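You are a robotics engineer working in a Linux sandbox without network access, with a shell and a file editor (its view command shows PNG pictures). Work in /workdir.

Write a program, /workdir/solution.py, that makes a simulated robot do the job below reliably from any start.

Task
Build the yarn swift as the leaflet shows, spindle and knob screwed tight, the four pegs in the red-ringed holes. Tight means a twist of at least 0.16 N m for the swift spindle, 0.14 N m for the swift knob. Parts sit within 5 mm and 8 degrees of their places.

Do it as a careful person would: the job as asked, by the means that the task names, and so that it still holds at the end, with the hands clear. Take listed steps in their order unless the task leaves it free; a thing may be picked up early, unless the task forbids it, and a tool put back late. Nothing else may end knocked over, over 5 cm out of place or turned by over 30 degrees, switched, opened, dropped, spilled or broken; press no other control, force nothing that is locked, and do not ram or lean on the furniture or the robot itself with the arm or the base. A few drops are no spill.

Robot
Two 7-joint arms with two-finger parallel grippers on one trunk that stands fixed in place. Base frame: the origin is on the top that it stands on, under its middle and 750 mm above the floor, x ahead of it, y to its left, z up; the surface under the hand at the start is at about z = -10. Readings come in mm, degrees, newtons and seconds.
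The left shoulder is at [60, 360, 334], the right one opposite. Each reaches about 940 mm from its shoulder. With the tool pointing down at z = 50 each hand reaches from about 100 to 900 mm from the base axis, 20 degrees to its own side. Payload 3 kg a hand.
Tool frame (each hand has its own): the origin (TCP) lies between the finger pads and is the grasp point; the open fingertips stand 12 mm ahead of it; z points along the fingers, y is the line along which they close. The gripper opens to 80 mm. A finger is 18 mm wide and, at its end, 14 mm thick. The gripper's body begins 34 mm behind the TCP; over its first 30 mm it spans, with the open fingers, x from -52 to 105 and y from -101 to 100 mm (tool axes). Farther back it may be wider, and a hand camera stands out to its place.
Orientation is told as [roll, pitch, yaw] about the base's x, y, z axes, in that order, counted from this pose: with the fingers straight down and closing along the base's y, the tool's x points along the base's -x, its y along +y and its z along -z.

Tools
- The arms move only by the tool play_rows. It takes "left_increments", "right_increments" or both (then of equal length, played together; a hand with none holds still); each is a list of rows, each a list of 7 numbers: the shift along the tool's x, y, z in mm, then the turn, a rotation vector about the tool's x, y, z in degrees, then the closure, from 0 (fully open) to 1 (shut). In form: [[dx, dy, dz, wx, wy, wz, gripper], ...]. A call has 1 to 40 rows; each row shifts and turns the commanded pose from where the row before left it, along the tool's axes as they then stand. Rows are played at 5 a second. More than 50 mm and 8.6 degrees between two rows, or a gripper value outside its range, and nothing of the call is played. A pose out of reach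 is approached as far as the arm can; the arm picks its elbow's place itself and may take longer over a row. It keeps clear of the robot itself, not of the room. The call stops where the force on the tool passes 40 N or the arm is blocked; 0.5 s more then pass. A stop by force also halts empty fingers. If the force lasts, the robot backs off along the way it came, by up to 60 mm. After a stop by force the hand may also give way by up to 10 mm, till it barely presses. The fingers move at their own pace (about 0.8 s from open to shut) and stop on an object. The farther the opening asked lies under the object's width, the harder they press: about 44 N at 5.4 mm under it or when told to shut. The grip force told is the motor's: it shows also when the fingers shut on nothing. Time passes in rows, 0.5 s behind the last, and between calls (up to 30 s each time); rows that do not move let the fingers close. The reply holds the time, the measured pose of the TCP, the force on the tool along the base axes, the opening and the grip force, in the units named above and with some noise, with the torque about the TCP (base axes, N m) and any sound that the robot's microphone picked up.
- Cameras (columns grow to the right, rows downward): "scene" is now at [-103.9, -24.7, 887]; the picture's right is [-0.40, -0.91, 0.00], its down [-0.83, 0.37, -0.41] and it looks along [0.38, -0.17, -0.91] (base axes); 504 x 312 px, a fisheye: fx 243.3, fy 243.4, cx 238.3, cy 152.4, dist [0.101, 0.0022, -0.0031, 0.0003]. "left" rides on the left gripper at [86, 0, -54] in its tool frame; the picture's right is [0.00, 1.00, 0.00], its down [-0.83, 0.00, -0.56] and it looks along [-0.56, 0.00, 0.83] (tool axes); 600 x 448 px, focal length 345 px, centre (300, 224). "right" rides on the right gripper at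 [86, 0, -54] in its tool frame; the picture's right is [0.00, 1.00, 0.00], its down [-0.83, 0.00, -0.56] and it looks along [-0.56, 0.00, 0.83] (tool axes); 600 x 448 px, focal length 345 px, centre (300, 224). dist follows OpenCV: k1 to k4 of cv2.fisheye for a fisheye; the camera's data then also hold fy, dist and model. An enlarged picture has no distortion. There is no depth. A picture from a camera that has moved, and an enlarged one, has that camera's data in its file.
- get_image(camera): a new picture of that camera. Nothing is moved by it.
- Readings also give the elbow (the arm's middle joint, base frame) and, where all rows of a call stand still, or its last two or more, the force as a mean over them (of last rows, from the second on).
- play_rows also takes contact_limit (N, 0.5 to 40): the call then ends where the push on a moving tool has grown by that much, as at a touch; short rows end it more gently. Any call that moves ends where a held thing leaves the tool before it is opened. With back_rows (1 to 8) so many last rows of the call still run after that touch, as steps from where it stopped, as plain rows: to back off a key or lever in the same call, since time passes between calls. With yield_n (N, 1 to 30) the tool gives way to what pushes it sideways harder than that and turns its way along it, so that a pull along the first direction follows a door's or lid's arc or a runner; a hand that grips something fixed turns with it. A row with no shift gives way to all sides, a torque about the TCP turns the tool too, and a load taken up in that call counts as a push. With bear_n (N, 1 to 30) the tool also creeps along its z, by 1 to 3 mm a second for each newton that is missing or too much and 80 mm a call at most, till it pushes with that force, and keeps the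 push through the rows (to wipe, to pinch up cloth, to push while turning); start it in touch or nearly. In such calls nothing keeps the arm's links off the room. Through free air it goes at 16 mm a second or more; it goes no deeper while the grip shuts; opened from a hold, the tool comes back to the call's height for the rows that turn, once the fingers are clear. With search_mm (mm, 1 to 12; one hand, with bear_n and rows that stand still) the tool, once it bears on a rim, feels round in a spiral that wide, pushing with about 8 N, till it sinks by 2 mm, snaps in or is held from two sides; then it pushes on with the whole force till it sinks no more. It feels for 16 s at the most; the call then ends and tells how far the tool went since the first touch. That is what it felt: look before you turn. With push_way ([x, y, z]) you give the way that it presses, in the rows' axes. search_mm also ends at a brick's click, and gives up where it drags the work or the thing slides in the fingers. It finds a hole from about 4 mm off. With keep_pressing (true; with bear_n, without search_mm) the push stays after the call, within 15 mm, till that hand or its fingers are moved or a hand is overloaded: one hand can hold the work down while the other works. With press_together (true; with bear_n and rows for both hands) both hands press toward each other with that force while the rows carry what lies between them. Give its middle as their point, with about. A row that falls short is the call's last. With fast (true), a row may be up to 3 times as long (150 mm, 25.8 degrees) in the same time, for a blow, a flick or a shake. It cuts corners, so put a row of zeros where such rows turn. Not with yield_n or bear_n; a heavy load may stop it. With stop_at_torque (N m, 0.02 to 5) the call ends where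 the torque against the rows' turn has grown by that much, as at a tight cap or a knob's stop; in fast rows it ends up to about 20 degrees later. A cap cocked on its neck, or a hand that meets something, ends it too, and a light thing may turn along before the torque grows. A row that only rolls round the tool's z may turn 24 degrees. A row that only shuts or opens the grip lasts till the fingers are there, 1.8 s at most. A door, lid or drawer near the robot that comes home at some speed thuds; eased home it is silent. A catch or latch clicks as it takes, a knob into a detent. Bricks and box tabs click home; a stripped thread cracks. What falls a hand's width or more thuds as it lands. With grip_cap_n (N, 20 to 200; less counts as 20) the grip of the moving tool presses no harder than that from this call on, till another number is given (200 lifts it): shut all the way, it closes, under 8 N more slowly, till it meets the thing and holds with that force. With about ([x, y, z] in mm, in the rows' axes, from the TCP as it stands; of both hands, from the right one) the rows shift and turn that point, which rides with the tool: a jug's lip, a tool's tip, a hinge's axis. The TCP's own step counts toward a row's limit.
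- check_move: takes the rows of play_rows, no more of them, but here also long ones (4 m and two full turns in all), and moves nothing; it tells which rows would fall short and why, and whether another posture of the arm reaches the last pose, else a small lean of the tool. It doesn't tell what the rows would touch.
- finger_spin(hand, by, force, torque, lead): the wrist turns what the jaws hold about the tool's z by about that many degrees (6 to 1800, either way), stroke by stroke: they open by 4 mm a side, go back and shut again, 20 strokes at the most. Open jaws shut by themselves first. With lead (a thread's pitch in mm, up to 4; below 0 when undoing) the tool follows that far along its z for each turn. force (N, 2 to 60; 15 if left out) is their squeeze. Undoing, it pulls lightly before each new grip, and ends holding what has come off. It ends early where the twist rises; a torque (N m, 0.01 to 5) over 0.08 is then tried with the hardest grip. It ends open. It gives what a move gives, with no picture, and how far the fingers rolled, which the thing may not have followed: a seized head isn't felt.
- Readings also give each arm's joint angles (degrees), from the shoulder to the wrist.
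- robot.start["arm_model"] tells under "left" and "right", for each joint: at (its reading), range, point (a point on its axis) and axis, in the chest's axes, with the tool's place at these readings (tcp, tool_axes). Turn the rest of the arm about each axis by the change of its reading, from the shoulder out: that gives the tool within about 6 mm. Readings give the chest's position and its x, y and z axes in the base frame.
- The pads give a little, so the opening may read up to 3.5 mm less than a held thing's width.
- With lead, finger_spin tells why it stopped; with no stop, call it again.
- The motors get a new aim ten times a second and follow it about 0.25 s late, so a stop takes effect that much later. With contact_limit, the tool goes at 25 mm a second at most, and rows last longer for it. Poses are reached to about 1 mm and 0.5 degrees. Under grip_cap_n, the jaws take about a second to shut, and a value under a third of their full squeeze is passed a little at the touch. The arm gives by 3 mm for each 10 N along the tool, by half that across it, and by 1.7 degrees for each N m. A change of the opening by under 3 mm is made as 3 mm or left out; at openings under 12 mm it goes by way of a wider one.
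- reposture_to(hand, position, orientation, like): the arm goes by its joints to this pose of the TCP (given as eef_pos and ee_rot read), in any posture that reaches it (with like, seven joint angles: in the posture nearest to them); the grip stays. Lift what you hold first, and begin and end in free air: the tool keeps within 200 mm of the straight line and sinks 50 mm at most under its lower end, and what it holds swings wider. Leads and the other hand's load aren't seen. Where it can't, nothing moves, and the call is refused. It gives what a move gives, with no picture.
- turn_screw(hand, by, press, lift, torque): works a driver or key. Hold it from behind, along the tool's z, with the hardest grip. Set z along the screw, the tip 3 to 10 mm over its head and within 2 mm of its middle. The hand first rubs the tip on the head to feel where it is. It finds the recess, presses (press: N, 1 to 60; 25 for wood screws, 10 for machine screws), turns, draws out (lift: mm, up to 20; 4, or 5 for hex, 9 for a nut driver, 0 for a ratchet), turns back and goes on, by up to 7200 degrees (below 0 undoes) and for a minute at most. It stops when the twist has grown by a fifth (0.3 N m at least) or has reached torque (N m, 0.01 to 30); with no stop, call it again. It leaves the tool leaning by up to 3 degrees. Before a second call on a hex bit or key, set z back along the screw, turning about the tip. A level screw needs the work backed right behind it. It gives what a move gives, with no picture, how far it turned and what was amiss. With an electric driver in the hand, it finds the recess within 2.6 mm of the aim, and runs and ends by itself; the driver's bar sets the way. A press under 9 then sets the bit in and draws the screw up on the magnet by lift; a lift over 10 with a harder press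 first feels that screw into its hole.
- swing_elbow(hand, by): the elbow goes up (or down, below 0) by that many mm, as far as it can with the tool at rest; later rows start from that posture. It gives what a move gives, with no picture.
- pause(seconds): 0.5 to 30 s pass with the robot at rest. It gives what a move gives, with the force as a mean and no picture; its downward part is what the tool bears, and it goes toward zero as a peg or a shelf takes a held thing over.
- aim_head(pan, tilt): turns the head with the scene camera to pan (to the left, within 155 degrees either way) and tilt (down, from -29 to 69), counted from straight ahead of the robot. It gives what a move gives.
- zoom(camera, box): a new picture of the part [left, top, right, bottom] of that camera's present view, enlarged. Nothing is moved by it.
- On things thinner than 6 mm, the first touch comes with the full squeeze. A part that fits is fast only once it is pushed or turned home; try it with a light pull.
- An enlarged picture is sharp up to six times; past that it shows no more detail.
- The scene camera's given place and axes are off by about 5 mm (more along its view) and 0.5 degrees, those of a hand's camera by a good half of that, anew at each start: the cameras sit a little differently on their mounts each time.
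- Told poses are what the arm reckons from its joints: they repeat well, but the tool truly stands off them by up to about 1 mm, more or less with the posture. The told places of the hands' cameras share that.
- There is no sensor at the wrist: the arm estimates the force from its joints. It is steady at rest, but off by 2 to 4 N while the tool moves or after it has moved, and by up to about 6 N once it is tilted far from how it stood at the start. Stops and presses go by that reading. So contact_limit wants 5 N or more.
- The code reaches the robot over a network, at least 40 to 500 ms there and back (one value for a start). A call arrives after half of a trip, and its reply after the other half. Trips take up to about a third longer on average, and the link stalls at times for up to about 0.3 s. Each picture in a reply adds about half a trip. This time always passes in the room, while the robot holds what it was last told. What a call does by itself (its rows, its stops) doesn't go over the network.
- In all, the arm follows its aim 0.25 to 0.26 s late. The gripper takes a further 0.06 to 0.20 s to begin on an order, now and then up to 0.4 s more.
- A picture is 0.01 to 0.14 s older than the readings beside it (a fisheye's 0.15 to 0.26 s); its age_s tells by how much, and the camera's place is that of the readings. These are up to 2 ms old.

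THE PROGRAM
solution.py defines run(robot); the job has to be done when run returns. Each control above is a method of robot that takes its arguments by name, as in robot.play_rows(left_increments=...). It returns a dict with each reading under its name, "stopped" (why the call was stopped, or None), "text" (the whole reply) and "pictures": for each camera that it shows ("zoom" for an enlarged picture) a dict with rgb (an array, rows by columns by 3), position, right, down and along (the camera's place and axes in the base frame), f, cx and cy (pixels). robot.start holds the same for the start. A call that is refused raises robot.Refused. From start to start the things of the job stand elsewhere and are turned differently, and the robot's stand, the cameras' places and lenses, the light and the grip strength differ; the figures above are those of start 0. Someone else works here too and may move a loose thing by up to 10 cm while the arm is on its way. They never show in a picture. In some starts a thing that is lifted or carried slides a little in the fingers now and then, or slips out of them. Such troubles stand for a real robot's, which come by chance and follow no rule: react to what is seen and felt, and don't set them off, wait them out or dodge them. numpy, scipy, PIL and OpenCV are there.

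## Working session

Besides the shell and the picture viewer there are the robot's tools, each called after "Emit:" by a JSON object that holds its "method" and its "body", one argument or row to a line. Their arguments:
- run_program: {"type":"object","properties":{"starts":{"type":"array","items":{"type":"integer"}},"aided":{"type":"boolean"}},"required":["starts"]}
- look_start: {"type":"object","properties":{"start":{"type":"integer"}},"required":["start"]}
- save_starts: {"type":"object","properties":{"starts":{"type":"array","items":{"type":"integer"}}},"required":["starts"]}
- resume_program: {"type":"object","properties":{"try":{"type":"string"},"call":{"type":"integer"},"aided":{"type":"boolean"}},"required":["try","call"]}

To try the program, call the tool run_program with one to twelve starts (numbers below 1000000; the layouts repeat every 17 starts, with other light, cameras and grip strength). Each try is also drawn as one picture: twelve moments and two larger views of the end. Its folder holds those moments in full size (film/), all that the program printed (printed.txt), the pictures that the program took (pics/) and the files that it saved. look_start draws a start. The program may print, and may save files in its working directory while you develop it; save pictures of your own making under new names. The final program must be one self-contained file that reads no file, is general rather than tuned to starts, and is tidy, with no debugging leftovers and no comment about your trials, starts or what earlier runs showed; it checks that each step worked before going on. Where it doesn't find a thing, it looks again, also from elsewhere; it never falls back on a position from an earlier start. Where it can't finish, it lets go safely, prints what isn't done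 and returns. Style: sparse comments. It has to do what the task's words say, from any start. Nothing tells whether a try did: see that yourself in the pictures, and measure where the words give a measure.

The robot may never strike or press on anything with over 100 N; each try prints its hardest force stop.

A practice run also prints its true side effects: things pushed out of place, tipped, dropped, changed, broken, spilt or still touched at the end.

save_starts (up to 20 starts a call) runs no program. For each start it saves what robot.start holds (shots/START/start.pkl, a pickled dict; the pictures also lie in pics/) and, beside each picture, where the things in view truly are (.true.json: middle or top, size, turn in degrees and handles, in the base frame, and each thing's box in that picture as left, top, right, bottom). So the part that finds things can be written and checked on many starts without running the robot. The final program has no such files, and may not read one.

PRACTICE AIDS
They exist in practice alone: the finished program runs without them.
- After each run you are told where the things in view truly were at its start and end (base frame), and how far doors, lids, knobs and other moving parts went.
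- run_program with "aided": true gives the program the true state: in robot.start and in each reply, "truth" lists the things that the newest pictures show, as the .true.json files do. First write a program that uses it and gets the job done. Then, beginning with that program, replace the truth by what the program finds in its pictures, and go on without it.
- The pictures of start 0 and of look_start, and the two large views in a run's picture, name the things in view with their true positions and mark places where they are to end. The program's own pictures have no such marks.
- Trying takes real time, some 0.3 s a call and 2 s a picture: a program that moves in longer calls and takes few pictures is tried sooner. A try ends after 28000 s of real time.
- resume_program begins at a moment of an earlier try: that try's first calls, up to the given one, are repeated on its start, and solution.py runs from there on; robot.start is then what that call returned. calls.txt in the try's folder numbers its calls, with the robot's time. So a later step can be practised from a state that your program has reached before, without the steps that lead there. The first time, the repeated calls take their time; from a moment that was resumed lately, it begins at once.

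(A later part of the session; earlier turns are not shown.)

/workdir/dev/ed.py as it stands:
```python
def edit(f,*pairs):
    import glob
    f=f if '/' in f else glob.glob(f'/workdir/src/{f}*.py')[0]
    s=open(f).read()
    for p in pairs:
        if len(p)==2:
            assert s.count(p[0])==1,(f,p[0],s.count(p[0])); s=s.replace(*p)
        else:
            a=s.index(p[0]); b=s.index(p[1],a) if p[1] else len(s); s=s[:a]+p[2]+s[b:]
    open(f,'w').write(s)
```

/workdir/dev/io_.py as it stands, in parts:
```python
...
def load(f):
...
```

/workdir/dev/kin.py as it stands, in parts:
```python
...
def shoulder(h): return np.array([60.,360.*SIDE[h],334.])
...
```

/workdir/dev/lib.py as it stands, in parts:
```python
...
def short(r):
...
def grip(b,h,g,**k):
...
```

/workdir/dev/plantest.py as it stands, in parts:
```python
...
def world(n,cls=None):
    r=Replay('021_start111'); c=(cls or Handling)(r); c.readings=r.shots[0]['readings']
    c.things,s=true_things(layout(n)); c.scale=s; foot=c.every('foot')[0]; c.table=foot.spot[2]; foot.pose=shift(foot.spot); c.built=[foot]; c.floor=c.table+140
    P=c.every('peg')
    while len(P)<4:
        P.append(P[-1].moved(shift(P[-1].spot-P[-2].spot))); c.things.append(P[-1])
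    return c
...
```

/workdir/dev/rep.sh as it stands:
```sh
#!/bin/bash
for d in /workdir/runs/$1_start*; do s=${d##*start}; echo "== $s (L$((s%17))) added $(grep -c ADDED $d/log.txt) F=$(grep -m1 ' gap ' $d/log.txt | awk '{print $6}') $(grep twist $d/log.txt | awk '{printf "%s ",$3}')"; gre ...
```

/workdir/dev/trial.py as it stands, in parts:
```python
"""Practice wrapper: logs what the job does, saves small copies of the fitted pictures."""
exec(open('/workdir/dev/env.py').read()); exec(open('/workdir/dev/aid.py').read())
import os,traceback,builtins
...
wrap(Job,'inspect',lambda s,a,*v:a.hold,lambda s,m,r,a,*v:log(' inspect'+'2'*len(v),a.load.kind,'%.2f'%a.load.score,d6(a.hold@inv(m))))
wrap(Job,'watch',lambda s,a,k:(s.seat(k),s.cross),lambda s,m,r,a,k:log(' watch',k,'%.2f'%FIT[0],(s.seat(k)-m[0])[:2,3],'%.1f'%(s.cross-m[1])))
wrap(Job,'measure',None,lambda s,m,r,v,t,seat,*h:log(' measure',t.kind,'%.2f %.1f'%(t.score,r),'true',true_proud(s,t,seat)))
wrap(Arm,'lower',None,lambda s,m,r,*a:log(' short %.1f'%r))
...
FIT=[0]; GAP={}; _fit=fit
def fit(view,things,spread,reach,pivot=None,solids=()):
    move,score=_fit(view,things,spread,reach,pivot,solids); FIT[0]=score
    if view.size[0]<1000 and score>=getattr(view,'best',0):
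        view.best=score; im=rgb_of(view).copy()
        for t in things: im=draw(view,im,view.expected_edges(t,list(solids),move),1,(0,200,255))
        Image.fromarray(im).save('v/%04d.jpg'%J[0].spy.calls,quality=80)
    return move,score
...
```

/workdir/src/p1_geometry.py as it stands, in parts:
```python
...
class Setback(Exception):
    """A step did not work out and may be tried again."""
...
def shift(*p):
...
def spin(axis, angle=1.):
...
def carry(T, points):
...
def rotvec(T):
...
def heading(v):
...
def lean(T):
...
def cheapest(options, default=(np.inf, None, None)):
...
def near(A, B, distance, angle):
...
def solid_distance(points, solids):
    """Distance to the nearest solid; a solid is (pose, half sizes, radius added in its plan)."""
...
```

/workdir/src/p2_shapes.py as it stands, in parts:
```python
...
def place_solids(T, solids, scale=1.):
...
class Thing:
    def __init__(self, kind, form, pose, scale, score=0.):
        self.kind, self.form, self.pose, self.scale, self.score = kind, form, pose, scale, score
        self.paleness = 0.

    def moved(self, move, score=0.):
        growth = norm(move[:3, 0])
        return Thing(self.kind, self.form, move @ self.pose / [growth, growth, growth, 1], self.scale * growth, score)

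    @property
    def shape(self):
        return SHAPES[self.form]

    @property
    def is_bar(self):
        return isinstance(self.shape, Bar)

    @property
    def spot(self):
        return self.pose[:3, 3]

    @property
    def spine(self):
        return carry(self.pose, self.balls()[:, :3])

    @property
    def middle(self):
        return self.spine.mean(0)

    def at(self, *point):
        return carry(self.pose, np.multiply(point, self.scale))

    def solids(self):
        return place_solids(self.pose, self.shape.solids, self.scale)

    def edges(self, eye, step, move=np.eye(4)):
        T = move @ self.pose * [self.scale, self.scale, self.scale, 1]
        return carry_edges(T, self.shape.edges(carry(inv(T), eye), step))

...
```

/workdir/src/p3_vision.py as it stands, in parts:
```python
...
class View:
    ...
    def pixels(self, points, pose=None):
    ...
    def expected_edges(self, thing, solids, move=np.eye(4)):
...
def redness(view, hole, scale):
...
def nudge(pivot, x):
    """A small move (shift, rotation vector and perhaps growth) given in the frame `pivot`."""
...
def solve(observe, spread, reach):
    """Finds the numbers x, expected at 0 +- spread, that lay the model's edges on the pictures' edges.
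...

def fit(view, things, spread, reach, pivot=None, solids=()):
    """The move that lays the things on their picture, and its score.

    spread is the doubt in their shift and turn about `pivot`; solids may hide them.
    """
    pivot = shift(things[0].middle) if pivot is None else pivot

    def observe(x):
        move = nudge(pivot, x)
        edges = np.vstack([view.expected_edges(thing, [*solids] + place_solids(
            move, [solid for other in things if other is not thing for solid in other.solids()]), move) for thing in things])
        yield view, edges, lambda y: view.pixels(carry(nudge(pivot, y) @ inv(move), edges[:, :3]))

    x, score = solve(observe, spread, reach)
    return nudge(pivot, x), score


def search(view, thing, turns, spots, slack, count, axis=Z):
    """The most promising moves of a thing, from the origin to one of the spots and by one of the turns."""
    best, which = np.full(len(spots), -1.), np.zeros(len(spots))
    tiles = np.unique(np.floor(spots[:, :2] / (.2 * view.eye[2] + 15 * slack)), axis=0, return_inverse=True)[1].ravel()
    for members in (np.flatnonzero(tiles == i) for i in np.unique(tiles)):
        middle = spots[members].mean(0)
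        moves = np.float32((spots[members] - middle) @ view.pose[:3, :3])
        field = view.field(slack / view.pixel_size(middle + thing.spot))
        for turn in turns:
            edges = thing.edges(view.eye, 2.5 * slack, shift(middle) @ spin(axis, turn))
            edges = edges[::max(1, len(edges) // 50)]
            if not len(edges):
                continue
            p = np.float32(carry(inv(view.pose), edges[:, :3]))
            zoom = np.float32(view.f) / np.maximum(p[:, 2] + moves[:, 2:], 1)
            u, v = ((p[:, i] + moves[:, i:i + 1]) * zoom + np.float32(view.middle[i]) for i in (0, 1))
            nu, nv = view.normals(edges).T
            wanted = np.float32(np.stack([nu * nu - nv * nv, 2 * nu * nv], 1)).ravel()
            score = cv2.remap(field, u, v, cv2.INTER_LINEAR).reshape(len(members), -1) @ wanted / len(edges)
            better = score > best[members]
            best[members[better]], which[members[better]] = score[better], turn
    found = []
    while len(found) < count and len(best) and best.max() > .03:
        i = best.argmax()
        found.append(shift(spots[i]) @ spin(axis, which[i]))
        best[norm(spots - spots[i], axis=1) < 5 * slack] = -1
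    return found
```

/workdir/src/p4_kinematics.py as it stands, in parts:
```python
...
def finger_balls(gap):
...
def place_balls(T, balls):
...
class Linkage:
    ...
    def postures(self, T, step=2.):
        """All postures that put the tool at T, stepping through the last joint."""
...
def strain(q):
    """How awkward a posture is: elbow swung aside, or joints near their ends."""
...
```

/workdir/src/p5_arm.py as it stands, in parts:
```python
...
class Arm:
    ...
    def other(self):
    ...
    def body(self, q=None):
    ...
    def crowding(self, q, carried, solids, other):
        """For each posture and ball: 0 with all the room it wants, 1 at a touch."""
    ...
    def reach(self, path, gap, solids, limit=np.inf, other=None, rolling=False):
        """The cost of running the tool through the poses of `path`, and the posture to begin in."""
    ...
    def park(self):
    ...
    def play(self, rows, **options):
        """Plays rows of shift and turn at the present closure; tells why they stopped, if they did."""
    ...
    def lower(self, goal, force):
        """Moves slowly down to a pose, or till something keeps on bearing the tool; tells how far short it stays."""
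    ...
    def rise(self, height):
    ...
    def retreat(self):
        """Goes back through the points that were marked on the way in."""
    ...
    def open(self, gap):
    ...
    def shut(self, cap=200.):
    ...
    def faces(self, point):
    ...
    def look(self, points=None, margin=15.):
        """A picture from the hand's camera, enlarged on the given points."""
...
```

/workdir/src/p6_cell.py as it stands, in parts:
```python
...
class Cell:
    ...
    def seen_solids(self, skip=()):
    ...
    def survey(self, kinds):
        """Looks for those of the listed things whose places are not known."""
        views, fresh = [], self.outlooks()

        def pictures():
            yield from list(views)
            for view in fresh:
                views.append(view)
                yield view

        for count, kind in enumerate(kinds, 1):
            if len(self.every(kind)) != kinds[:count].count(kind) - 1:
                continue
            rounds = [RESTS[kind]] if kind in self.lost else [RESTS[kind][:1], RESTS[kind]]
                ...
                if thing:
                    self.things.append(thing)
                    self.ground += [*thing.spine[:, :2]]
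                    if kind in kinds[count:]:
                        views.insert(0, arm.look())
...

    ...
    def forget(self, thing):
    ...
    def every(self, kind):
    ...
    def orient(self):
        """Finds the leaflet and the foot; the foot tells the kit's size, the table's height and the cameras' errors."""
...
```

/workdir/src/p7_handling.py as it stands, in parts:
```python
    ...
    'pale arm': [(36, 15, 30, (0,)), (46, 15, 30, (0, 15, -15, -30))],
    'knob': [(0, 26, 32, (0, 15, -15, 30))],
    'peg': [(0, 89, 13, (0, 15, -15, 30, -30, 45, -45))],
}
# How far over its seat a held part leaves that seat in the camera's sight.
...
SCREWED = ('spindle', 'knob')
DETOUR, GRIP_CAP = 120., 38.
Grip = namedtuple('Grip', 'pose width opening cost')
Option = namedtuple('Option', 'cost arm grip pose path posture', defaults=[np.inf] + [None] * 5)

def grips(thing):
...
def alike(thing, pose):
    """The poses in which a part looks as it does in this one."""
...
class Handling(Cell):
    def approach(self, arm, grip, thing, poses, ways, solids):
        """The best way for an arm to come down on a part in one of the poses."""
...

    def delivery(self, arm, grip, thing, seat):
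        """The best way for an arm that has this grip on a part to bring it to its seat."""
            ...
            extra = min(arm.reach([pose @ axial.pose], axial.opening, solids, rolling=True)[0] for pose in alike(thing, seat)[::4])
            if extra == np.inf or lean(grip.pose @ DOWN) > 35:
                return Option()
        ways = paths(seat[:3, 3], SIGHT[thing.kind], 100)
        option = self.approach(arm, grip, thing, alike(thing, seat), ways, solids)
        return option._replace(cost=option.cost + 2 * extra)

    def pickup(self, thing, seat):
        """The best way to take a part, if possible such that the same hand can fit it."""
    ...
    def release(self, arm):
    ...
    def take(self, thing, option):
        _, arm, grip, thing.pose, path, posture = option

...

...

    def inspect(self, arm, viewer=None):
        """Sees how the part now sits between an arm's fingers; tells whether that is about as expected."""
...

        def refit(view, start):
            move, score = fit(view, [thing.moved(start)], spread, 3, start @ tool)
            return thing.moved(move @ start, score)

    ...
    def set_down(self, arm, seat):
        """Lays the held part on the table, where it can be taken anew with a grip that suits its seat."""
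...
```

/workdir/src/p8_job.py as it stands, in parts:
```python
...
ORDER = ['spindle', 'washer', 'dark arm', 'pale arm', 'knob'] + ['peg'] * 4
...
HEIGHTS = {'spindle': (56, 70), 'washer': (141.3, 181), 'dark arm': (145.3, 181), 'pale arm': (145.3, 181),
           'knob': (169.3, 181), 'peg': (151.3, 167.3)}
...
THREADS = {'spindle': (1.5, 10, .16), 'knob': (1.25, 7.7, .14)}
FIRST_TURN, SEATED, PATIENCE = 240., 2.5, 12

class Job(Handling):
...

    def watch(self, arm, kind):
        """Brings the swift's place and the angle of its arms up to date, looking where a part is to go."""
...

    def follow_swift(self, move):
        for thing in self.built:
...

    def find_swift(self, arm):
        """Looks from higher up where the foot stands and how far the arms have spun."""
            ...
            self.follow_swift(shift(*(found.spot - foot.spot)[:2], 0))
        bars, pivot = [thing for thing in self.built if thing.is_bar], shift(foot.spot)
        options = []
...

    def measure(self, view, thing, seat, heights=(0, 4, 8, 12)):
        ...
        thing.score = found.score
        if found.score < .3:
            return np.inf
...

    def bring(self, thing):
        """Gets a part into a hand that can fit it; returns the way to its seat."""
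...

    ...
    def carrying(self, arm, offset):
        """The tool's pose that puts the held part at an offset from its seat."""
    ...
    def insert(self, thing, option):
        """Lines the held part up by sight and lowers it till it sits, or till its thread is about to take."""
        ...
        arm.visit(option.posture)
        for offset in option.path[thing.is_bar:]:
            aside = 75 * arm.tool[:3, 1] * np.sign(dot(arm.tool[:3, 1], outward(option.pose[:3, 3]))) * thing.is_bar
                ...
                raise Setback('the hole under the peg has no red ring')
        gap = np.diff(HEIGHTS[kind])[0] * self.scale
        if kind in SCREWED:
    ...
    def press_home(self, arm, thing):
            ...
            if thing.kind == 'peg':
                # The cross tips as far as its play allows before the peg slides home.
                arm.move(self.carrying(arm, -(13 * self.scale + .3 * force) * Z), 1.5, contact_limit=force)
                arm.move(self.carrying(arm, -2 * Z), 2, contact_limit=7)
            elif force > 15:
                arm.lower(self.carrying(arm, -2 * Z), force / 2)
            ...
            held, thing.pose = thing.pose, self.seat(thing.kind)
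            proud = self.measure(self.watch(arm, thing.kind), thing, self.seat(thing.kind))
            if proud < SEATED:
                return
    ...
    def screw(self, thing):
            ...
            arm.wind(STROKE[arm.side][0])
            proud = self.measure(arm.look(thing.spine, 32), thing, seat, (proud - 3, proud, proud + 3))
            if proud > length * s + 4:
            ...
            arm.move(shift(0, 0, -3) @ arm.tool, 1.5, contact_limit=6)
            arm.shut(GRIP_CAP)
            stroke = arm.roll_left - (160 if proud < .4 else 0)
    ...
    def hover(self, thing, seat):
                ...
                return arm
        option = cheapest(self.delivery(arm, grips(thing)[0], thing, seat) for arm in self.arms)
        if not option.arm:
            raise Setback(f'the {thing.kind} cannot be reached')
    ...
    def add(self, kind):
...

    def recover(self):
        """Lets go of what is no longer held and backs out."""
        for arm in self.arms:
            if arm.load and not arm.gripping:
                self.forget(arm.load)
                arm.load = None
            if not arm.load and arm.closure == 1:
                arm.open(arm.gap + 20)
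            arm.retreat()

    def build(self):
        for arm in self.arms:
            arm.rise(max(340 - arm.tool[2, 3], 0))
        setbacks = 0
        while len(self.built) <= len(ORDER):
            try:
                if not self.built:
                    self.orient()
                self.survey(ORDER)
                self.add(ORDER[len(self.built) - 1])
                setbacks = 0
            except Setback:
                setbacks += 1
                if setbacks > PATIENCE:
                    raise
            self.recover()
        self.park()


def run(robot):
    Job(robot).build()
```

```bash
cd /workdir && cat > /tmp/e.py <<'E'
import sys; sys.path.insert(0,'/workdir/dev')
from ed import edit
edit('p3',("def fit(view, things","def search(",'''def fit(view, things, spread, reach, pivot, solids=(), starts=(np.eye(4),)):
    """The move that lays the things on their picture, and its score.

    spread is the doubt in their shift and turn about `pivot`, after one of the starting moves; solids may hide them.
    """
    def attempt(start):
        def observe(x):
            move = start @ nudge(pivot, x)
            edges = np.vstack([view.expected_edges(thing, [*solids] + place_solids(
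                move, [solid for other in things if other is not thing for solid in other.solids()]), move) for thing in things])
            yield view, edges, lambda y: view.pixels(carry(start @ nudge(pivot, y) @ inv(move), edges[:, :3]))

        x, score = solve(observe, spread, reach)
        return start @ nudge(pivot, x), score

    return max(map(attempt, starts), key=lambda result: result[1])


'''))
edit('p6',("                    self.ground += [*thing.spine[:, :2]]\n",""))
edit('p7',("""    'knob': [(0, 26, 32, (0, 15, -15, 30))],
    'peg': [(0, 89, 13, (0, 15, -15, 30, -30, 45, -45))],
""","""    'knob': [(0, 26, 32, (0, 15, -15, 30)), (0, 23, 32, (-45,))],
    'peg': [(0, 89, 13, (0, 15, -15, 30, -30, 45, -45)), (0, 48, 13, (-90, 90, -120, 120))],
"""),
("'cost arm grip pose path posture', defaults=[np.inf] + [None] * 5)","'cost arm grip pose path aside posture', defaults=[np.inf] + [None] * 6)"),
("    def approach(self","    def delivery(",'''    def approach(self, arm, grip, thing, poses, ways, solids, sidesteps=(0 * Z,)):
        """The best way for an arm to come down on a part in one of the poses, at first aside by one of the sidesteps."""
        best = Option()
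        for (path, extra), pose, aside in itertools.product(ways, poses, sidesteps):
            tool, extra, aside = pose @ grip.pose, extra + grip.cost, pose[:3, :3] @ aside
            if extra >= best.cost or abs(tool[2, 1]) > .15 or lean(tool @ DOWN) > 50:
                continue
            balls, stops = place_balls(pose, thing.balls()), [path[0] + aside, path[1] + aside, path[1]]
            swept = balls[:, :3] + np.linspace(stops[:2], stops[1:], 6).reshape(-1, 1, 3)
            if (solid_distance(swept, solids) > balls[:, 3]).all():
                cost, q = arm.reach([shift(stop) @ tool for stop in stops] + [tool], grip.opening, solids, best.cost - extra)
                best = cheapest([best, Option(cost + extra, arm, grip, pose, path, aside, q)])
        return best

'''),
("            if extra == np.inf or lean(grip.pose @ DOWN) > 35:\n","            if extra == np.inf:\n"),
("""        option = self.approach(arm, grip, thing, alike(thing, seat), ways, solids)
""","""        sidesteps = [75 * Y, -75 * Y] if thing.is_bar else [grip.pose[:3, 2] * [-60, -60, 0]]
        option = self.approach(arm, grip, thing, alike(thing, seat), ways, solids, sidesteps)
"""),
("_, arm, grip, thing.pose, path, posture = option","_, arm, grip, thing.pose, path, _, posture = option"),
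("""        def refit(view, start):
""","        if found.score < .3:",'''        def refit(guess, margin, starts=lambda view: [np.eye(4)]):
            view = (viewer or arm).look(guess.spine[:3 if thing.kind == 'peg' and not viewer else None], margin)
            return guess.moved(*fit(view, [guess], spread, 3, tool, starts=starts(view)))

        def slides(view):
            spots, centred = carry(tool, np.mgrid[-15:16:1.5, :1, -15:19:1.5].reshape(3, -1).T), shift(-tool[:3, 3])
            return [np.eye(4)] + [move @ centred for turns in np.arange(-62, 63, 2).reshape(7, -1)
                                  for move in search(view, thing.moved(centred), turns, spots, 1.2, 2, tool[:3, 1])]

        found = refit(thing, 28)
        if found.score < .65:
            slid = refit(thing, 70, slides)
            if not near(slid.pose, found.pose, 1.5, 1.5):
                found = max(found, refit(slid, 28), key=lambda guess: guess.score + .06 * (guess is found))
'''))
edit('p8',("    def watch(self","    def follow_swift(",'''    @property
    def hub(self):
        return shift(self.built[0].at(0, 0, 145))

    def tipped(self, angle):
        """The move by which the cross tips, within its play, toward the next peg's hole."""
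        return nudge(self.hub @ spin(Z, self.cross + self.holes[0]), [0, 0, 0, 0, angle, 0])

    def watch(self, arm, kind):
        """Brings the swift's place and the angle of its arms up to date; returns the picture and a part's seat in it."""
        marks = [thing for thing in self.built if thing.kind == 'spindle' or thing.is_bar] or self.built
        seat, (tip, tips) = self.seat(kind), (1, (0, 3, -3)) if kind == 'peg' else (.05, (0,))
        view = arm.look(seat[:3, 3] + 16 * Z, {'spindle': 70, 'pale arm': 55}.get(kind, 40))
        move, score = fit(view, marks, [3, 3, .1, tip, tip, 3], 5, self.hub, self.seen_solids(marks), map(self.tipped, tips))
        if score < .35:
            self.find_swift(arm)
            raise Setback('the swift is not where it was')
        seen = move @ seat
        self.follow_swift(shift(*seen[:2, 3], 0) @ spin(Z, heading(move[:3, 0])) @ shift(*-seat[:2, 3], 0))
        return view, seen

'''),
("        bars, pivot = [thing","    def bring(self",'''        bars = [thing for thing in self.built if thing.is_bar]
        if bars:
            starts = [nudge(self.hub, [0, 0, 0, 0, 0, angle]) for angle in range(-44, 45, 4)]
            move, score = fit(view, bars, [1, 1, 0, 0, 0, 3], 7, self.hub, solids, starts)
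            if score > .3:
                self.follow_swift(move)

    def measure(self, view, seat, thing, heights=(0, 4, 8, 12)):
        """How far a part stands proud of its seat; infinite if it is not seen there."""
        tip, turn = 3 if thing.kind == 'peg' else 1 if thing.is_bar else .3, 2 * thing.is_bar
        guess = Thing(thing.kind, thing.kind, seat, self.scale)
        move, thing.score = fit(view, [guess], [.4, .4, 3, tip, tip, turn], 3, shift(guess.at(0, 0, 12)),
                                self.seen_solids([thing]), [shift(0, 0, height) for height in heights])
        if thing.score < .3:
            return np.inf
        thing.pose = move @ seat
        return thing.spot[2] - seat[2, 3]

'''),
("        for offset in option.path[thing.is_bar:]:","        gap = np.diff(HEIGHTS",'''        for last, offset in enumerate(option.path):
            arm.go(self.carrying(arm, offset + option.aside))
            arm.trail.append(self.carrying(arm, offset)[:3, 3])
            if not self.inspect(arm):
                raise Setback(f'the {kind} slid in the fingers')
            if last or arm.faces(option.pose[:3, 3]):
                view, seat = self.watch(arm, kind)
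        if kind == 'peg':
            holes = carry(seat, np.array([(x - Bar.RINGED, 0, 16) for x in Bar.HOLES]) * self.scale)
            if Bar.HOLES[np.argmax([redness(view, hole, self.scale) for hole in holes])] != Bar.RINGED:
                raise Setback('the hole under the peg has no red ring')
'''),
("""                # The cross tips as far""","            elif force > 15:",'''                arm.move(self.tipped(4) @ self.carrying(arm, -(5 + .3 * force) * Z), 1.5, contact_limit=force)
                arm.move(self.carrying(arm, -Z), 2, contact_limit=12)
'''),
("""self.measure(self.watch(arm, thing.kind), thing, self.seat(thing.kind))
            if proud < SEATED:""","""self.measure(*self.watch(arm, thing.kind), thing)
            if proud < SEATED + .1 * (force - 20):"""),
("self.measure(arm.look(thing.spine, 32), thing, seat, (","self.measure(arm.look(thing.spine, 32), seat, thing, ("),
("        option = cheapest(self.delivery(arm, grips(thing)[0], thing, seat) for arm in self.arms)\n","        option = cheapest(self.delivery(arm, grips(thing)[0], thing, seat) for arm in self.arms)\n"),
("    def recover(self):","",'''    def recover(self):
        """Lets go of what is no longer held and backs out."""
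        for arm in self.arms:
            if arm.load:
                arm.play([[0] * 6] * 4)
                if not arm.gripping:
                    self.forget(arm.load)
                    arm.load = None
            if not arm.load and arm.closure == 1:
                arm.open(arm.gap + 20)
            arm.retreat()

    def build(self):
        for arm in self.arms:
            arm.rise(max(340 - arm.tool[2, 3], 0))
        setbacks = 0
        while len(self.built) <= len(ORDER):
            try:
                if not self.built:
                    self.orient()
                self.survey(ORDER)
                self.add(ORDER[len(self.built) - 1])
                setbacks = 0
            except Setback:
                setbacks += 1
                if setbacks > PATIENCE:
                    raise
            finally:
                self.recover()

    def withdraw(self):
        """Puts down what is still held and takes the hands out of the way."""
        for arm in self.arms:
            with suppress(Setback):
                if arm.load:
                    self.set_down(arm, self.seat(arm.load.kind))
            if arm.load:
                arm.trail.append(arm.tool[:3, 3])
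                arm.lower(shift(0, 0, self.table - arm.tool[2, 3]) @ arm.tool, 6)
                self.release(arm)
                arm.retreat()
        with suppress(Setback):
            self.park()


def run(robot):
    job = Job(robot)
    try:
        job.build()
        print('The swift is built.')
    except (Setback, robot.Refused) as reason:
        print(f'Stopped: {reason}. Not fitted: {", ".join(ORDER[max(len(job.built) - 1, 0):])}.')
    job.withdraw()
'''),
("GRIP_CAP = ","GRIP_CAP = ") if 0 else ("FIRST_TURN, SEATED, PATIENCE = 240., 2.5, 12","FIRST_TURN, SCREW_GRIP, SEATED, PATIENCE = 240., 30., 2.5, 12"))
import re
s=open('/workdir/src/p8_job.py').read().replace('arm.shut(GRIP_CAP)','arm.shut(SCREW_GRIP)'); open('/workdir/src/p8_job.py','w').write(s)
edit('/workdir/dev/trial.py',("lambda s,m,r,v,t,seat,*h:","lambda s,m,r,v,seat,t,*h:"),
("def fit(view,things,spread,reach,pivot=None,solids=()):\n    move,score=_fit(view,things,spread,reach,pivot,solids)","def fit(view,things,spread,reach,pivot,solids=(),starts=(np.eye(4),)):\n    move,score=_fit(view,things,spread,reach,pivot,solids,starts)"),
("'%.1f'%(s.cross-m[1])))","'%.1f'%(s.cross-m[1]),'dz %.1f'%(r[1]-m[0])[2,3]))"))
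edit('/workdir/dev/plantest.py',("    P=c.every('peg')\n","""    x,y,a=[(380,0,-3),(350,280,6),(280,60,-40),(360,140,6),(390,190,1),(350,245,6),(380,-235,4),(380,110,0),(380,40,-1),(410,70,-4),(390,60,-6),(350,190,-3),(400,60,1),(400,130,-3),(370,-70,1),(390,220,3),(400,140,-1)][n%17]
    c.top=shift(x,y,0)@spin(Z,a); c.walls=place_solids(c.top,WALLS)
    P=c.every('peg')
"""))
E
python /tmp/e.py; grep -n "22\b.*twist\|twist" runs/036*/log.txt | awk '{print $4}' | tr '\n' ' '; dev/rep.sh 036 0; python dev/plantest.py 2 6 14
```

```text
0.26 0.26 0.03 0.24 0.02 0.48 0.27 0.39 0.23 0.26 0.26 0.22 0.00 0.39 0.06 0.55 == 119 (L0) added 9 F=26.5 0.26 0.26 
== 120 (L1) added 9 F=39.0 0.03 0.24 0.02 0.48 
== 121 (L2) added 0 F= 
== 122 (L3) added 9 F=34.1 0.27 0.39 
== 123 (L4) added 9 F=22.4 0.23 0.26 
== 124 (L5) added 9 F=23.0 0.26 0.22 
== 125 (L6) added 7 F=39.4 0.00 0.39 0.06 0.55 
== 126 (L7) added 0 F=29.6 
2 [361.  22.] NONE L4 | R4 L2 L38/2 L22 L22 L42/2 NONE | R4 L2 L42/2 L25/2 L25 L42/2 NONE | R4 L2 L38/2 L22 L24 L42/2 NONE 9s
6 [ 259. -221.] R134/1 R42/1 | L3 L11 R125 R30/1 R27/1 R53/5 R35/3 | R241 L11 R125 R29/1 R27/1 R256/1 R18/1 | L3 L13 R125 R29/1 R36/3 R58/5 R9 18s
14 [408. -63.] R128/1 L3 | L4 R4 L36/2 L11 L22/2 L26/2 L29/2 | L3 R3 L20 L11 L22/2 L26/2 L29/2 | L4 R3 L20 L18 L26/2 L26/2 L29/2 13s
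```

```bash
cd /workdir && cat > /tmp/t.py <<'E'
__name__='x'
exec(open('/workdir/dev/plantest.py').read())
np.set_printoptions(precision=0,suppress=True,linewidth=200)
c=world(2)
def why(th):
    solids=c.solids([th])+KEEP_OUT
    for g in grips(th):
      res=[]
      for pose in alike(th,th.pose):
        tool=pose@g.pose
        if abs(tool[2,1])>.15 or lean(tool@DOWN)>50: continue
        car=np.vstack([HAND_BALLS,finger_balls(g.opening)]); b=place_balls(tool,car); r=solid_distance(b[:,:3],solids)-b[:,3]
        if r.min()<1: res.append((9-r.min(),'hand',r.argmin(),r.min().round())); continue
        for arm in c.arms:
            q=arm.linkage.postures(tool); q=q[np.isfinite(strain(q))]
            if not len(q): res.append((8,arm.name,'no posture')); continue
            cr=arm.crowding(q,car,solids,arm.other.body(REST)); i=cr.max(1).argmin()
            res.append((cr[i].max().round(2),arm.name,'ball',cr[i].argmax()+2,q[i],strain(q[i]).round(),heading(tool[:3,0]).round()))
      print(' ',g.pose[2,3].round(),rotvec(inv(DOWN)@g.pose)[1].round(),*[' '.join(map(str,r))+' ;' for r in sorted(res,key=lambda r:r[0])[:2]])
why(c.every('spindle')[0]); P=c.every('peg'); c.things=[t for t in c.things if t not in P[:3]]; print(P[3].spot); why(P[3])
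E
python /tmp/t.py
```

```text
  100.0 0.0
  42.0 -90.0 26.01863670349121 hand 16 -17.0 ;
  42.0 -75.0 14.188621520996094 hand 16 -5.0 ;
  42.0 -105.0 23.57473087310791 hand 18 -15.0 ;
  42.0 -120.0 47.68454933166504 hand 18 -39.0 ;
  30.0 105.0 34.76307153701782 hand 17 -26.0 ;
  30.0 120.0 52.746826171875 hand 17 -44.0 ;
[ -37. -234.    0.]
  88.0 0.0 33.004905700683594 hand 0 -24.0 ; 35.24473571777344 hand 14 -26.0 ;
  88.0 15.0 28.703781127929688 hand 16 -20.0 ; 28.703781127929688 hand 16 -20.0 ;
  88.0 -15.0 18.772666931152344 hand 0 -10.0 ; 19.86599636077881 hand 14 -11.0 ;
  88.0 30.0 13.5152587890625 hand 16 -5.0 ; 13.5152587890625 hand 16 -5.0 ;
  88.0 -30.0 0.71 left ball 24 [  44.   46.   55.  122. -104.   39.   97.] 21.0 104.0 ; 0.72 left ball 24 [  19.   91.   78.  125. -120.   59.   47.] 33.0 74.0 ;
  88.0 45.0 0.81 left ball 26 [  25.   70.   66.  124. -139.   32. -103.] 25.0 -106.0 ; 0.81 right ball 26 [-150.   44.  -87.  169.   62.   86.  -19.] 41.0 -106.0 ;
  88.0 -45.0 0.5 left ball 31 [  29.   62.   62.  123. -140.   27.   85.] 25.0 74.0 ; 0.5 right ball 31 [  -7.   60.   76.  171.  -50.   69. -115.] 28.0 74.0 ;
  48.0 -90.0
  48.0 90.0
  48.0 -120.0
  48.0 120.0
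```

```bash
cd /workdir && cat > /tmp/e.py <<'E'
import sys; sys.path.insert(0,'/workdir/dev')
from ed import edit
edit('p7',("(0, 30, 36, (105, 120))],","(0, 30, 36, (105, 120)),\n                (0, 52, 36, (-90, -75, -60, 90, 75, 60))],"),
("low * Z], 16)]","low * Z], 16), ([(low + 25) * Z, low * Z], 24)]"),
("straight, or slanting in under a shoulder.","straight, slanting in under a shoulder, or short."))
E
python /tmp/e.py; python dev/plantest.py 2; cat >> /tmp/t.py <<'E'
th=P[3]; o=c.pickup(th,shift(361,-120,146)); print(o.cost,o.arm and o.arm.name,o.path,o.posture)
E
python /tmp/t.py | tail -1
```

```text
2 [361.  22.] R143/10 L4 | R4 L2 L38/2 L22 L22 L42/2 L88/4 | R4 L2 L42/2 L25/2 L25 L42/2 L88/4 | R4 L2 L38/2 L22 L24 L42/2 L88/4 12s
88.22492899895121 left [array([ 0.,  0., 73.]), array([ 0.,  0., 48.])] [ 48.  29.  43. 127. -74.   9.  48.]
```

```bash
cd /workdir && rm -rf runs/03[345]_*/d runs/03[345]_*/s runs/03[345]_*/pics; df -h /workdir | tail -1; cat > solution.py <<'E'
exec(open('/workdir/dev/trial.py').read()); STOP['setbacks']=8
E
```

```text
/dev/vda        252G  2.8G   79G   4% /
```

Emit:
{"method": "run_program", "body": {
  "starts": [121,126,127,128,129,130],
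  "aided": true
}}

```text
start 121: the program ran to its end; ended at 1210 s after 701 calls; force stops 0; side effects: none; picture: runs/038_start121/film.png
truly, at the start (base frame, mm): limestone swift foot middle [361.0, 22.0, 30.0], turned 120.0 degrees; brass washer middle [178.0, -97.0, 21.0], turned -131.0 degrees; dark swift arm middle [410.0, 174.0, 6.0], turned -40.0 degrees; pale swift arm middle [429.0, 383.0, 6.0], turned 169.0 degrees; skein peg middle [69.0, -130.0, 58.0], turned -136.0 degrees; skein peg middle [34.0, -165.0, 58.0], turned -136.0 degrees; skein peg middle [-2.0, -200.0, 58.0], turned -136.0 degrees; skein peg middle [-37.0, -234.0, 58.0], turned -136.0 degrees; swift spindle middle [165.0, 43.0, 13.0], turned -135.0 degrees; swift knob middle [129.0, -208.0, 13.0], turned -165.0 degrees; leaflet middle [289.0, -413.0, 136.0], turned -124.0 degrees; washer block middle [178.0, -97.0, 11.0], turned -131.0 degrees
truly, at the end (base frame, mm): limestone swift foot middle [361.0, 21.0, 30.0], turned 120.0 degrees; brass washer middle [362.0, 21.0, 137.0], turned -71.0 degrees; dark swift arm middle [361.0, 22.0, 150.0], turned -105.0 degrees; pale swift arm middle [361.0, 22.0, 150.0], turned 166.0 degrees; skein peg middle [228.0, 55.0, 203.0], turned 180.0 degrees; skein peg middle [396.0, 154.0, 203.0], turned 30.0 degrees; skein peg middle [326.0, -111.0, 203.0], turned 120.0 degrees; skein peg middle [495.0, -13.0, 203.0], turned 90.0 degrees; swift spindle middle [361.0, 21.0, 113.0], turned 29.0 degrees; swift knob middle [361.0, 21.0, 181.0], turned -88.0 degrees
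The swift is built.

start 126: the program ran to its end; ended at 1055 s after 660 calls; force stops 0; side effects: none; picture: runs/038_start126/film.png
truly, at the start (base frame, mm): limestone swift foot middle [171.0, 53.0, 30.0], turned 6.0 degrees; brass washer middle [440.0, 65.0, 21.0], turned -124.0 degrees; dark swift arm middle [420.0, 254.0, 5.0], turned -4.0 degrees; pale swift arm middle [405.0, 406.0, 5.0], turned 22.0 degrees; skein peg middle [214.0, -151.0, 60.0], turned -96.0 degrees; skein peg middle [208.0, -204.0, 60.0], turned -96.0 degrees; skein peg middle [202.0, -256.0, 60.0], turned -96.0 degrees; skein peg middle [196.0, -308.0, 60.0], turned -96.0 degrees; swift spindle middle [440.0, -122.0, 12.0], turned -88.0 degrees; swift knob middle [442.0, -262.0, 12.0], turned -101.0 degrees; leaflet middle [626.0, -53.0, 120.0], turned -81.0 degrees; washer block middle [440.0, 65.0, 10.0], turned -124.0 degrees; peg block middle [205.0, -230.0, 4.0], turned -96.0 degrees
truly, at the end (base frame, mm): limestone swift foot middle [171.0, 53.0, 30.0], turned 6.0 degrees; dark swift arm middle [171.0, 53.0, 158.0], turned -31.0 degrees; pale swift arm middle [171.0, 53.0, 158.0], turned -121.0 degrees; skein peg middle [46.0, 127.0, 214.0], turned 145.0 degrees; skein peg middle [97.0, -73.0, 214.0], turned -155.0 degrees; skein peg middle [295.0, -23.0, 214.0], turned 174.0 degrees; skein peg middle [246.0, 178.0, 214.0], turned -158.0 degrees; swift spindle middle [171.0, 53.0, 118.0], turned 62.0 degrees; swift knob middle [171.0, 53.0, 190.0], turned 166.0 degrees
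The swift is built.

start 127: the program ran to its end; ended at 1221 s after 629 calls; force stops 0; side effects: none; picture: runs/038_start127/film.png
truly, at the start (base frame, mm): limestone swift foot middle [325.0, 18.0, 35.0], turned -12.0 degrees; brass washer middle [365.0, -145.0, 26.0], turned -87.0 degrees; dark swift arm middle [374.0, 189.0, 10.0], turned -7.0 degrees; pale swift arm middle [494.0, 312.0, 10.0], turned 10.0 degrees; skein peg middle [267.0, -263.0, 63.0], turned -101.0 degrees; skein peg middle [257.0, -313.0, 63.0], turned -101.0 degrees; skein peg middle [248.0, -363.0, 63.0], turned -101.0 degrees; skein peg middle [238.0, -413.0, 63.0], turned -101.0 degrees; swift spindle middle [424.0, -255.0, 18.0], turned -167.0 degrees; swift knob middle [86.0, -188.0, 18.0], turned 7.0 degrees; leaflet middle [624.0, -361.0, 136.0], turned -90.0 degrees; peg block middle [253.0, -338.0, 10.0], turned -101.0 degrees; washer block middle [365.0, -145.0, 16.0], turned -87.0 degrees
truly, at the end (base frame, mm): limestone swift foot middle [325.0, 18.0, 35.0], turned -12.0 degrees; brass washer middle [325.0, 18.0, 144.0], turned -177.0 degrees; dark swift arm middle [324.0, 19.0, 158.0], turned -105.0 degrees; pale swift arm middle [324.0, 18.0, 158.0], turned 165.0 degrees; skein peg middle [361.0, 154.0, 212.0], turned 123.0 degrees; skein peg middle [189.0, 55.0, 212.0], turned -86.0 degrees; skein peg middle [288.0, -118.0, 211.0], turned -28.0 degrees; skein peg middle [461.0, -19.0, 211.0], turned -179.0 degrees; swift spindle middle [325.0, 18.0, 120.0], turned -20.0 degrees; swift knob middle [325.0, 18.0, 189.0], turned 107.0 degrees
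The swift is built.

start 128: the program ran to its end; ended at 1226 s after 654 calls; force stops 0; side effects: none; picture: runs/038_start128/film.png
truly, at the start (base frame, mm): limestone swift foot middle [505.0, 81.0, 25.0], turned 179.0 degrees; brass washer middle [394.0, -140.0, 16.0], turned -83.0 degrees; dark swift arm middle [530.0, 217.0, 1.0], turned -1.0 degrees; pale swift arm middle [444.0, 388.0, 1.0], turned 20.0 degrees; skein peg middle [172.0, -148.0, 52.0], turned -91.0 degrees; skein peg middle [170.0, -197.0, 52.0], turned -91.0 degrees; skein peg middle [169.0, -246.0, 52.0], turned -91.0 degrees; skein peg middle [168.0, -295.0, 52.0], turned -91.0 degrees; swift spindle middle [245.0, -28.0, 8.0], turned 0.0 degrees; swift knob middle [231.0, 125.0, 8.0], turned 145.0 degrees; leaflet middle [629.0, -290.0, 132.0], turned -87.0 degrees; washer block middle [394.0, -140.0, 6.0], turned -83.0 degrees; peg block middle [170.0, -222.0, 1.0], turned -91.0 degrees
truly, at the end (base frame, mm): limestone swift foot middle [505.0, 81.0, 25.0], turned 179.0 degrees; dark swift arm middle [504.0, 81.0, 144.0], turned 162.0 degrees; pale swift arm middle [504.0, 81.0, 144.0], turned -108.0 degrees; skein peg middle [374.0, 122.0, 197.0], turned 15.0 degrees; skein peg middle [463.0, -48.0, 197.0], turned 68.0 degrees; skein peg middle [634.0, 38.0, 196.0], turned 9.0 degrees; skein peg middle [545.0, 209.0, 197.0], turned -166.0 degrees; swift spindle middle [505.0, 81.0, 107.0], turned -165.0 degrees; swift knob middle [505.0, 81.0, 175.0], turned 96.0 degrees
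The swift is built.

start 129: the program ran to its end; ended at 624 s after 387 calls; force stops 0; side effects: none; picture: runs/038_start129/film.png
truly, at the start (base frame, mm): limestone swift foot middle [225.0, 212.0, 27.0], turned -93.0 degrees; brass washer middle [485.0, -2.0, 18.0], turned -95.0 degrees; dark swift arm middle [416.0, 453.0, 3.0], turned -8.0 degrees; pale swift arm middle [446.0, 313.0, 3.0], turned -6.0 degrees; skein peg middle [169.0, -24.0, 55.0], turned -95.0 degrees; skein peg middle [165.0, -74.0, 55.0], turned -95.0 degrees; skein peg middle [161.0, -125.0, 55.0], turned -95.0 degrees; skein peg middle [156.0, -175.0, 55.0], turned -95.0 degrees; swift spindle middle [441.0, 158.0, 10.0], turned 68.0 degrees; swift knob middle [337.0, -8.0, 10.0], turned -145.0 degrees; washer block middle [485.0, -2.0, 8.0], turned -95.0 degrees; leaflet middle [635.0, -274.0, 116.0], turned -108.0 degrees
truly, at the end (base frame, mm): limestone swift foot middle [225.0, 212.0, 27.0], turned -93.0 degrees; brass washer middle [225.0, 212.0, 136.0], turned 55.0 degrees; dark swift arm middle [225.0, 212.0, 150.0], turned -90.0 degrees; pale swift arm middle [444.0, 288.0, 7.0], turned -7.0 degrees; skein peg middle [169.0, -24.0, 55.0], turned -95.0 degrees; skein peg middle [165.0, -74.0, 55.0], turned -95.0 degrees; skein peg middle [161.0, -125.0, 55.0], turned -95.0 degrees; skein peg middle [156.0, -175.0, 55.0], turned -95.0 degrees; swift spindle middle [225.0, 212.0, 112.0], turned -117.0 degrees; swift knob middle [337.0, -8.0, 10.0], turned -145.0 degrees; peg block middle [163.0, -99.0, 2.0], turned -95.0 degrees

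start 130: the program ran to its end; ended at 777 s after 443 calls; force stops 0; side effects: swift lower is still touched; picture: runs/038_start130/film.png
truly, at the start (base frame, mm): limestone swift foot middle [168.0, 168.0, 33.0], turned 80.0 degrees; brass washer middle [340.0, 24.0, 24.0], turned -97.0 degrees; dark swift arm middle [334.0, 345.0, 9.0], turned 0.0 degrees; pale swift arm middle [320.0, 481.0, 9.0], turned 177.0 degrees; skein peg middle [203.0, 0.0, 61.0], turned -84.0 degrees; skein peg middle [208.0, -50.0, 61.0], turned -84.0 degrees; skein peg middle [213.0, -101.0, 61.0], turned -84.0 degrees; skein peg middle [218.0, -151.0, 61.0], turned -84.0 degrees; swift spindle middle [428.0, 103.0, 16.0], turned -100.0 degrees; swift knob middle [108.0, -147.0, 16.0], turned -132.0 degrees; leaflet middle [655.0, -86.0, 141.0], turned -91.0 degrees; washer block middle [340.0, 24.0, 14.0], turned -97.0 degrees
truly, at the end (base frame, mm): limestone swift foot middle [168.0, 168.0, 33.0], turned 80.0 degrees; brass washer middle [167.0, 168.0, 142.0], turned -98.0 degrees; dark swift arm middle [168.0, 169.0, 255.0], turned 75.0 degrees; pale swift arm middle [320.0, 481.0, 9.0], turned 177.0 degrees; skein peg middle [208.0, -50.0, 61.0], turned -84.0 degrees; skein peg middle [213.0, -101.0, 61.0], turned -84.0 degrees; skein peg middle [218.0, -151.0, 61.0], turned -84.0 degrees; swift spindle middle [168.0, 168.0, 117.0], turned -36.0 degrees; peg block middle [211.0, -76.0, 8.0], turned -84.0 degrees
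```

```bash
cd /workdir; dev/rep.sh 038 14
```

```text
== 121 (L2) added 9 F=33.8 0.06 0.23 0.27 
 125   refused reposture_to it found no way there; nothing moved
 125 SETBACK no free way for the left arm
 126   refused reposture_to it found no way there; nothing moved
 126 SETBACK no free way for the left arm
 160 set_down right
 698 VERDICT sp 0/1/0 br 1/0/0 da 1/0/0 pa 1/0/0 kn 0/0/0 sk -1/1/3 sk -1/1/2 sk -2/1/2 sk -0/1/0
== 126 (L7) added 9 F=29.5 0.05 0.23 0.30 
 124 set_down left
 659 VERDICT sp 0/0/0 da 0/1/0 pa 0/1/0 kn 0/-0/0 sk -2/1/3 sk -1/1/2 sk -2/1/2 sk -2/1/1
== 127 (L8) added 9 F=35.1 0.23 0.23 
 121 SETBACK the spindle has moved
 337   GAP left pale arm 30.4 0.0 play_rows [529.3 318.2 105.4]
 337 SETBACK the pale arm slipped out
 628 VERDICT sp 0/1/0 br 0/-0/0 da 1/1/0 pa 1/1/0 kn 0/0/0 sk -1/1/2 sk -1/1/2 sk -1/-0/1 sk -1/-0/1
== 128 (L9) added 9 F=35.8 0.46 0.39 
 584 SETBACK the left hand did not get through
 592 SETBACK the left hand did not get through
 600 SETBACK the left hand did not get through
 606   refused reposture_to it found no way there; nothing moved
 607   refused reposture_to it found no way there; nothing moved
 608   refused reposture_to it found no way there; nothing moved
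 608 SETBACK the right arm found no way
 650 VERDICT sp 0/1/0 br 1/0/0 da 1/0/0 pa 1/0/0 kn 0/1/0 sk -0/1/2 sk -2/1/3 sk -2/0/1 sk -3/1/4
== 129 (L10) added 3 F=29.6 0.03 0.25 
 356   GAP right pale arm 30.4 0.0 play_rows [410.2 316.7  97.8]
 356 SETBACK the pale arm slipped out
 386 SETBACK the pale arm cannot be reached
 386 SETBACK the pale arm cannot be reached
 386 SETBACK the pale arm cannot be reached
 386 SETBACK the pale arm cannot be reached
 386 SETBACK the pale arm cannot be reached
 386 SETBACK the pale arm cannot be reached
 386 SETBACK the pale arm cannot be reached
 386 SETBACK the pale arm cannot be reached
== 130 (L11) added 2 F=21.2 0.26 
 125 set_down left
 311 set_down right
 347 SETBACK the swift is not where it was
 359 SETBACK the swift is not where it was
 370 SETBACK the swift is not where it was
 382 SETBACK the swift is not where it was
 394 SETBACK the swift is not where it was
 406 SETBACK the swift is not where it was
 418 SETBACK the swift is not where it was
 430 SETBACK the swift is not where it was
 442 SETBACK the swift is not where it was
```

```bash
cd /workdir && python dev/rd.py 038_start127 334 338 left; python dev/rd.py 038_start129 353 357 right; awk '$1>=335 && $1<=386' runs/038_start129/log.txt | cut -c1-140 | uniq; echo; awk '$1>=285 && $1<=360' runs/038_start130/log.txt | cut -c1-140; ls runs/038_start130/v | tail -5; awk '$1>=575 && $1<=630' runs/038_start128/log.txt | cut -c1-140
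```

```text
334 play_r [529.8 318.4  15.5] [ 0.  -0.3  9.8] F [ 0.1  0.8 -0.4] gap 52.5
335 play_r [529.8 318.4  15.4] [ 0.  -0.3  9.8] F [-1.9  1.3  3.8] gap 30.4
336 play_r [529.2 317.5  42.8] [ 0.  -0.4  9.8] F [ 0.5 -0.2 -2.7] gap 30.4
337 play_r [529.3 318.2 105.4] [ 0.1 -0.2  9.9] F [-0.4 -0.7 -1.6] gap 0.0
338 play_r [529.3 317.9 105.5] [ 0.1 -0.3  9.8] F [-0.3 -0.6 -1.4] gap 0.0
353 play_r [410.6 316.1   6.3] [  0.   -0.2 173.9] F [-1.7  0.3  0.4] gap 51.9
354 play_r [410.4 316.4   6.5] [  0.    0.2 173.9] F [-2.4 -0.5  0.7] gap 30.4
355 play_r [410.4 316.8  34.7] [  0.    0.1 173.9] F [ 1.   0.4 -2.9] gap 30.4
356 play_r [410.2 316.7  97.8] [ -0.1   0.3 173.9] F [-1.1 -0.8 -0.4] gap 0.0
357 play_r [410.1 316.6  98.1] [  0.    0.2 173.9] F [-1.4  0.  -1.2] gap 0.0
 336 take pale arm right cost 3 tilt 0 [  0.   0. 170.] [  63.   49.   -0.   67.    0.   64. -111.]
 345  track r pale arm True 0.84>0.86 [446.2 312.9   2.9] [ 0.4  0.1 -0. ]
 347  track r pale arm True 0.86>0.80 [446.3 312.8   2.7] [ 0.1 -0.1 -0.2]
 354  gap 30.4 of 30.4 30.2 [-2.4 -0.5  0.7]
 356   stopped play_rows row 5 (right): held thing left tool;
 356   GAP right pale arm 30.4 0.0 play_rows [410.2 316.7  97.8]
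 356 SETBACK the pale arm slipped out
 377  track l pale arm False 0.58>0.58 [797.  -87.4   6.8] [0. 0. 0.]
 386  track l pale arm True 0.56>0.53 [-111.2 -273.4    6.9] [ -9.4 -15.6   4.2]
 386 SETBACK the pale arm cannot be reached

 285  watch washer 0.77 [0.3 0. ] 0.0 dz -0.0
 287  inspect washer 0.85 [ 0.1  0.2 -0.1 -0.  -0.  -0. ]
 288  watch washer 0.75 [ 0.1 -0.2] 0.0 dz -0.0
 292   stopped play_rows row 32 (right): force on tool change
 292  short -0.2
 294  watch washer 0.82 [-0.1  0.1] 0.0 dz -0.1
 294  measure washer 0.86 -0.1 true ('0.6', 0)
 294 ADDED washer t=507
 296 cross 75 False
 296 take knob right cost 66 tilt 30 [  0.   0. 170.] [102. -31. -14. 169. -23.  71. -16.]
 300  track r knob True 0.72>0.76 [ 107.5 -147.    15.3] [-0.2 -0.5 -0.2]
 302  track r knob True 0.76>0.79 [ 107.9 -146.7   15.3] [ 0.4  0.3 -0. ]
 309  gap 31.1 of 32.1 20.8 [-0.8 -0.2  0.4]
 311 set_down right
 316  short 0.1
 319 cross 75 True
 319 take dark arm right cost 4 tilt 0 [  0.   0. 170.] [  72.   44.   -1.   74.    1.   61. -109.]
 323  track r dark arm True 0.83>0.81 [334.1 345.2   8.7] [ 0.8 -0.7  0.1]
 325  track r dark arm True 0.81>0.64 [334.5 345.3   8.6] [ 0.4  0.1 -0.2]
 332  gap 30.2 of 30.1 20.6 [-0.7  0.1  2.4]
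 337  inspect dark arm 0.63 [ 1.2 -0.2  6.6  0.2 26.4 -0.2]
 337 insert dark arm right cost 3 [  0.   0. 100.] [  73.   13.   -2.  110.   -2.   84. -184.]
 341  inspect dark arm 0.67 [ 0.2  0.2 -0.3 -0.1  0.1  0.1]
 343  inspect dark arm 0.68 [ 0.2  0.1 -0.  -0.  -0.1  0. ]
 347 SETBACK the swift is not where it was
 350  inspect dark arm 0.65 [ 0.1 -0.1  0.  -0.   0.  -0.1]
 350 insert dark arm right cost 2 [  0.   0. 100.] [  73.   13.   -2.  110.   -2.   84. -184.]
 353  inspect dark arm 0.67 [-0.1 -0.1  0.2  0.1 -0.   0. ]
 355  inspect dark arm 0.68 [ 0.1  0.2 -0.2 -0.1  0.   0. ]
 359 SETBACK the swift is not where it was
0432.jpg
0433.jpg
0436.jpg
0438.jpg
0439.jpg
 578  track l peg in block True 0.65>0.71 [ 167.1 -296.    60.5] [-0.7 -0.7 -0.2]
 584 SETBACK the left hand did not get through
 586 take peg left cost 58 tilt 30 [  0.   0. 170.] [ 88.  17.  -9. 114.  43.  33. -74.]
 592 SETBACK the left hand did not get through
 593 take peg left cost 67 tilt 30 [ 87.5  52.4 127.5] [  69.   30.   -4.   95.   30.   72. -129.]
 597  track l peg in block True 0.71>0.69 [ 166.6 -295.3   60.4] [-0.4  0.6 -0.1]
 600 SETBACK the left hand did not get through
 601 take peg right cost 80 tilt 45 [  0.   0. 170.] [  93.  -83.  -67.  165.  -29.  117. -123.]
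 606   refused reposture_to it found no way there; nothing moved
 607   refused reposture_to it found no way there; nothing moved
 608   refused reposture_to it found no way there; nothing moved
 608 SETBACK the right arm found no way
 608 take peg right cost 85 tilt 45 [ 87.3  52.7 127.5] [ -68.   82.   99.  149.  -42.  114. -121.]
 616  track r peg in block True 0.69>0.75 [ 168.1 -295.2   60.2] [ 1.5  0.2 -0.2]
 618  track r peg in block True 0.75>0.81 [ 166.8 -295.7   60.2] [-1.2 -0.5 -0.1]
 625  gap 12.7 of 12.8 35.6 [1.6 1.3 1. ]
 628  inspect peg 0.83 [ 0.6 -0.2 -0.  -0.  -1.3  0. ]
 628 insert peg right cost 28 [  0.   0. 100.] [  38.   42.   -3.   63.   45.   84. -106.]
```

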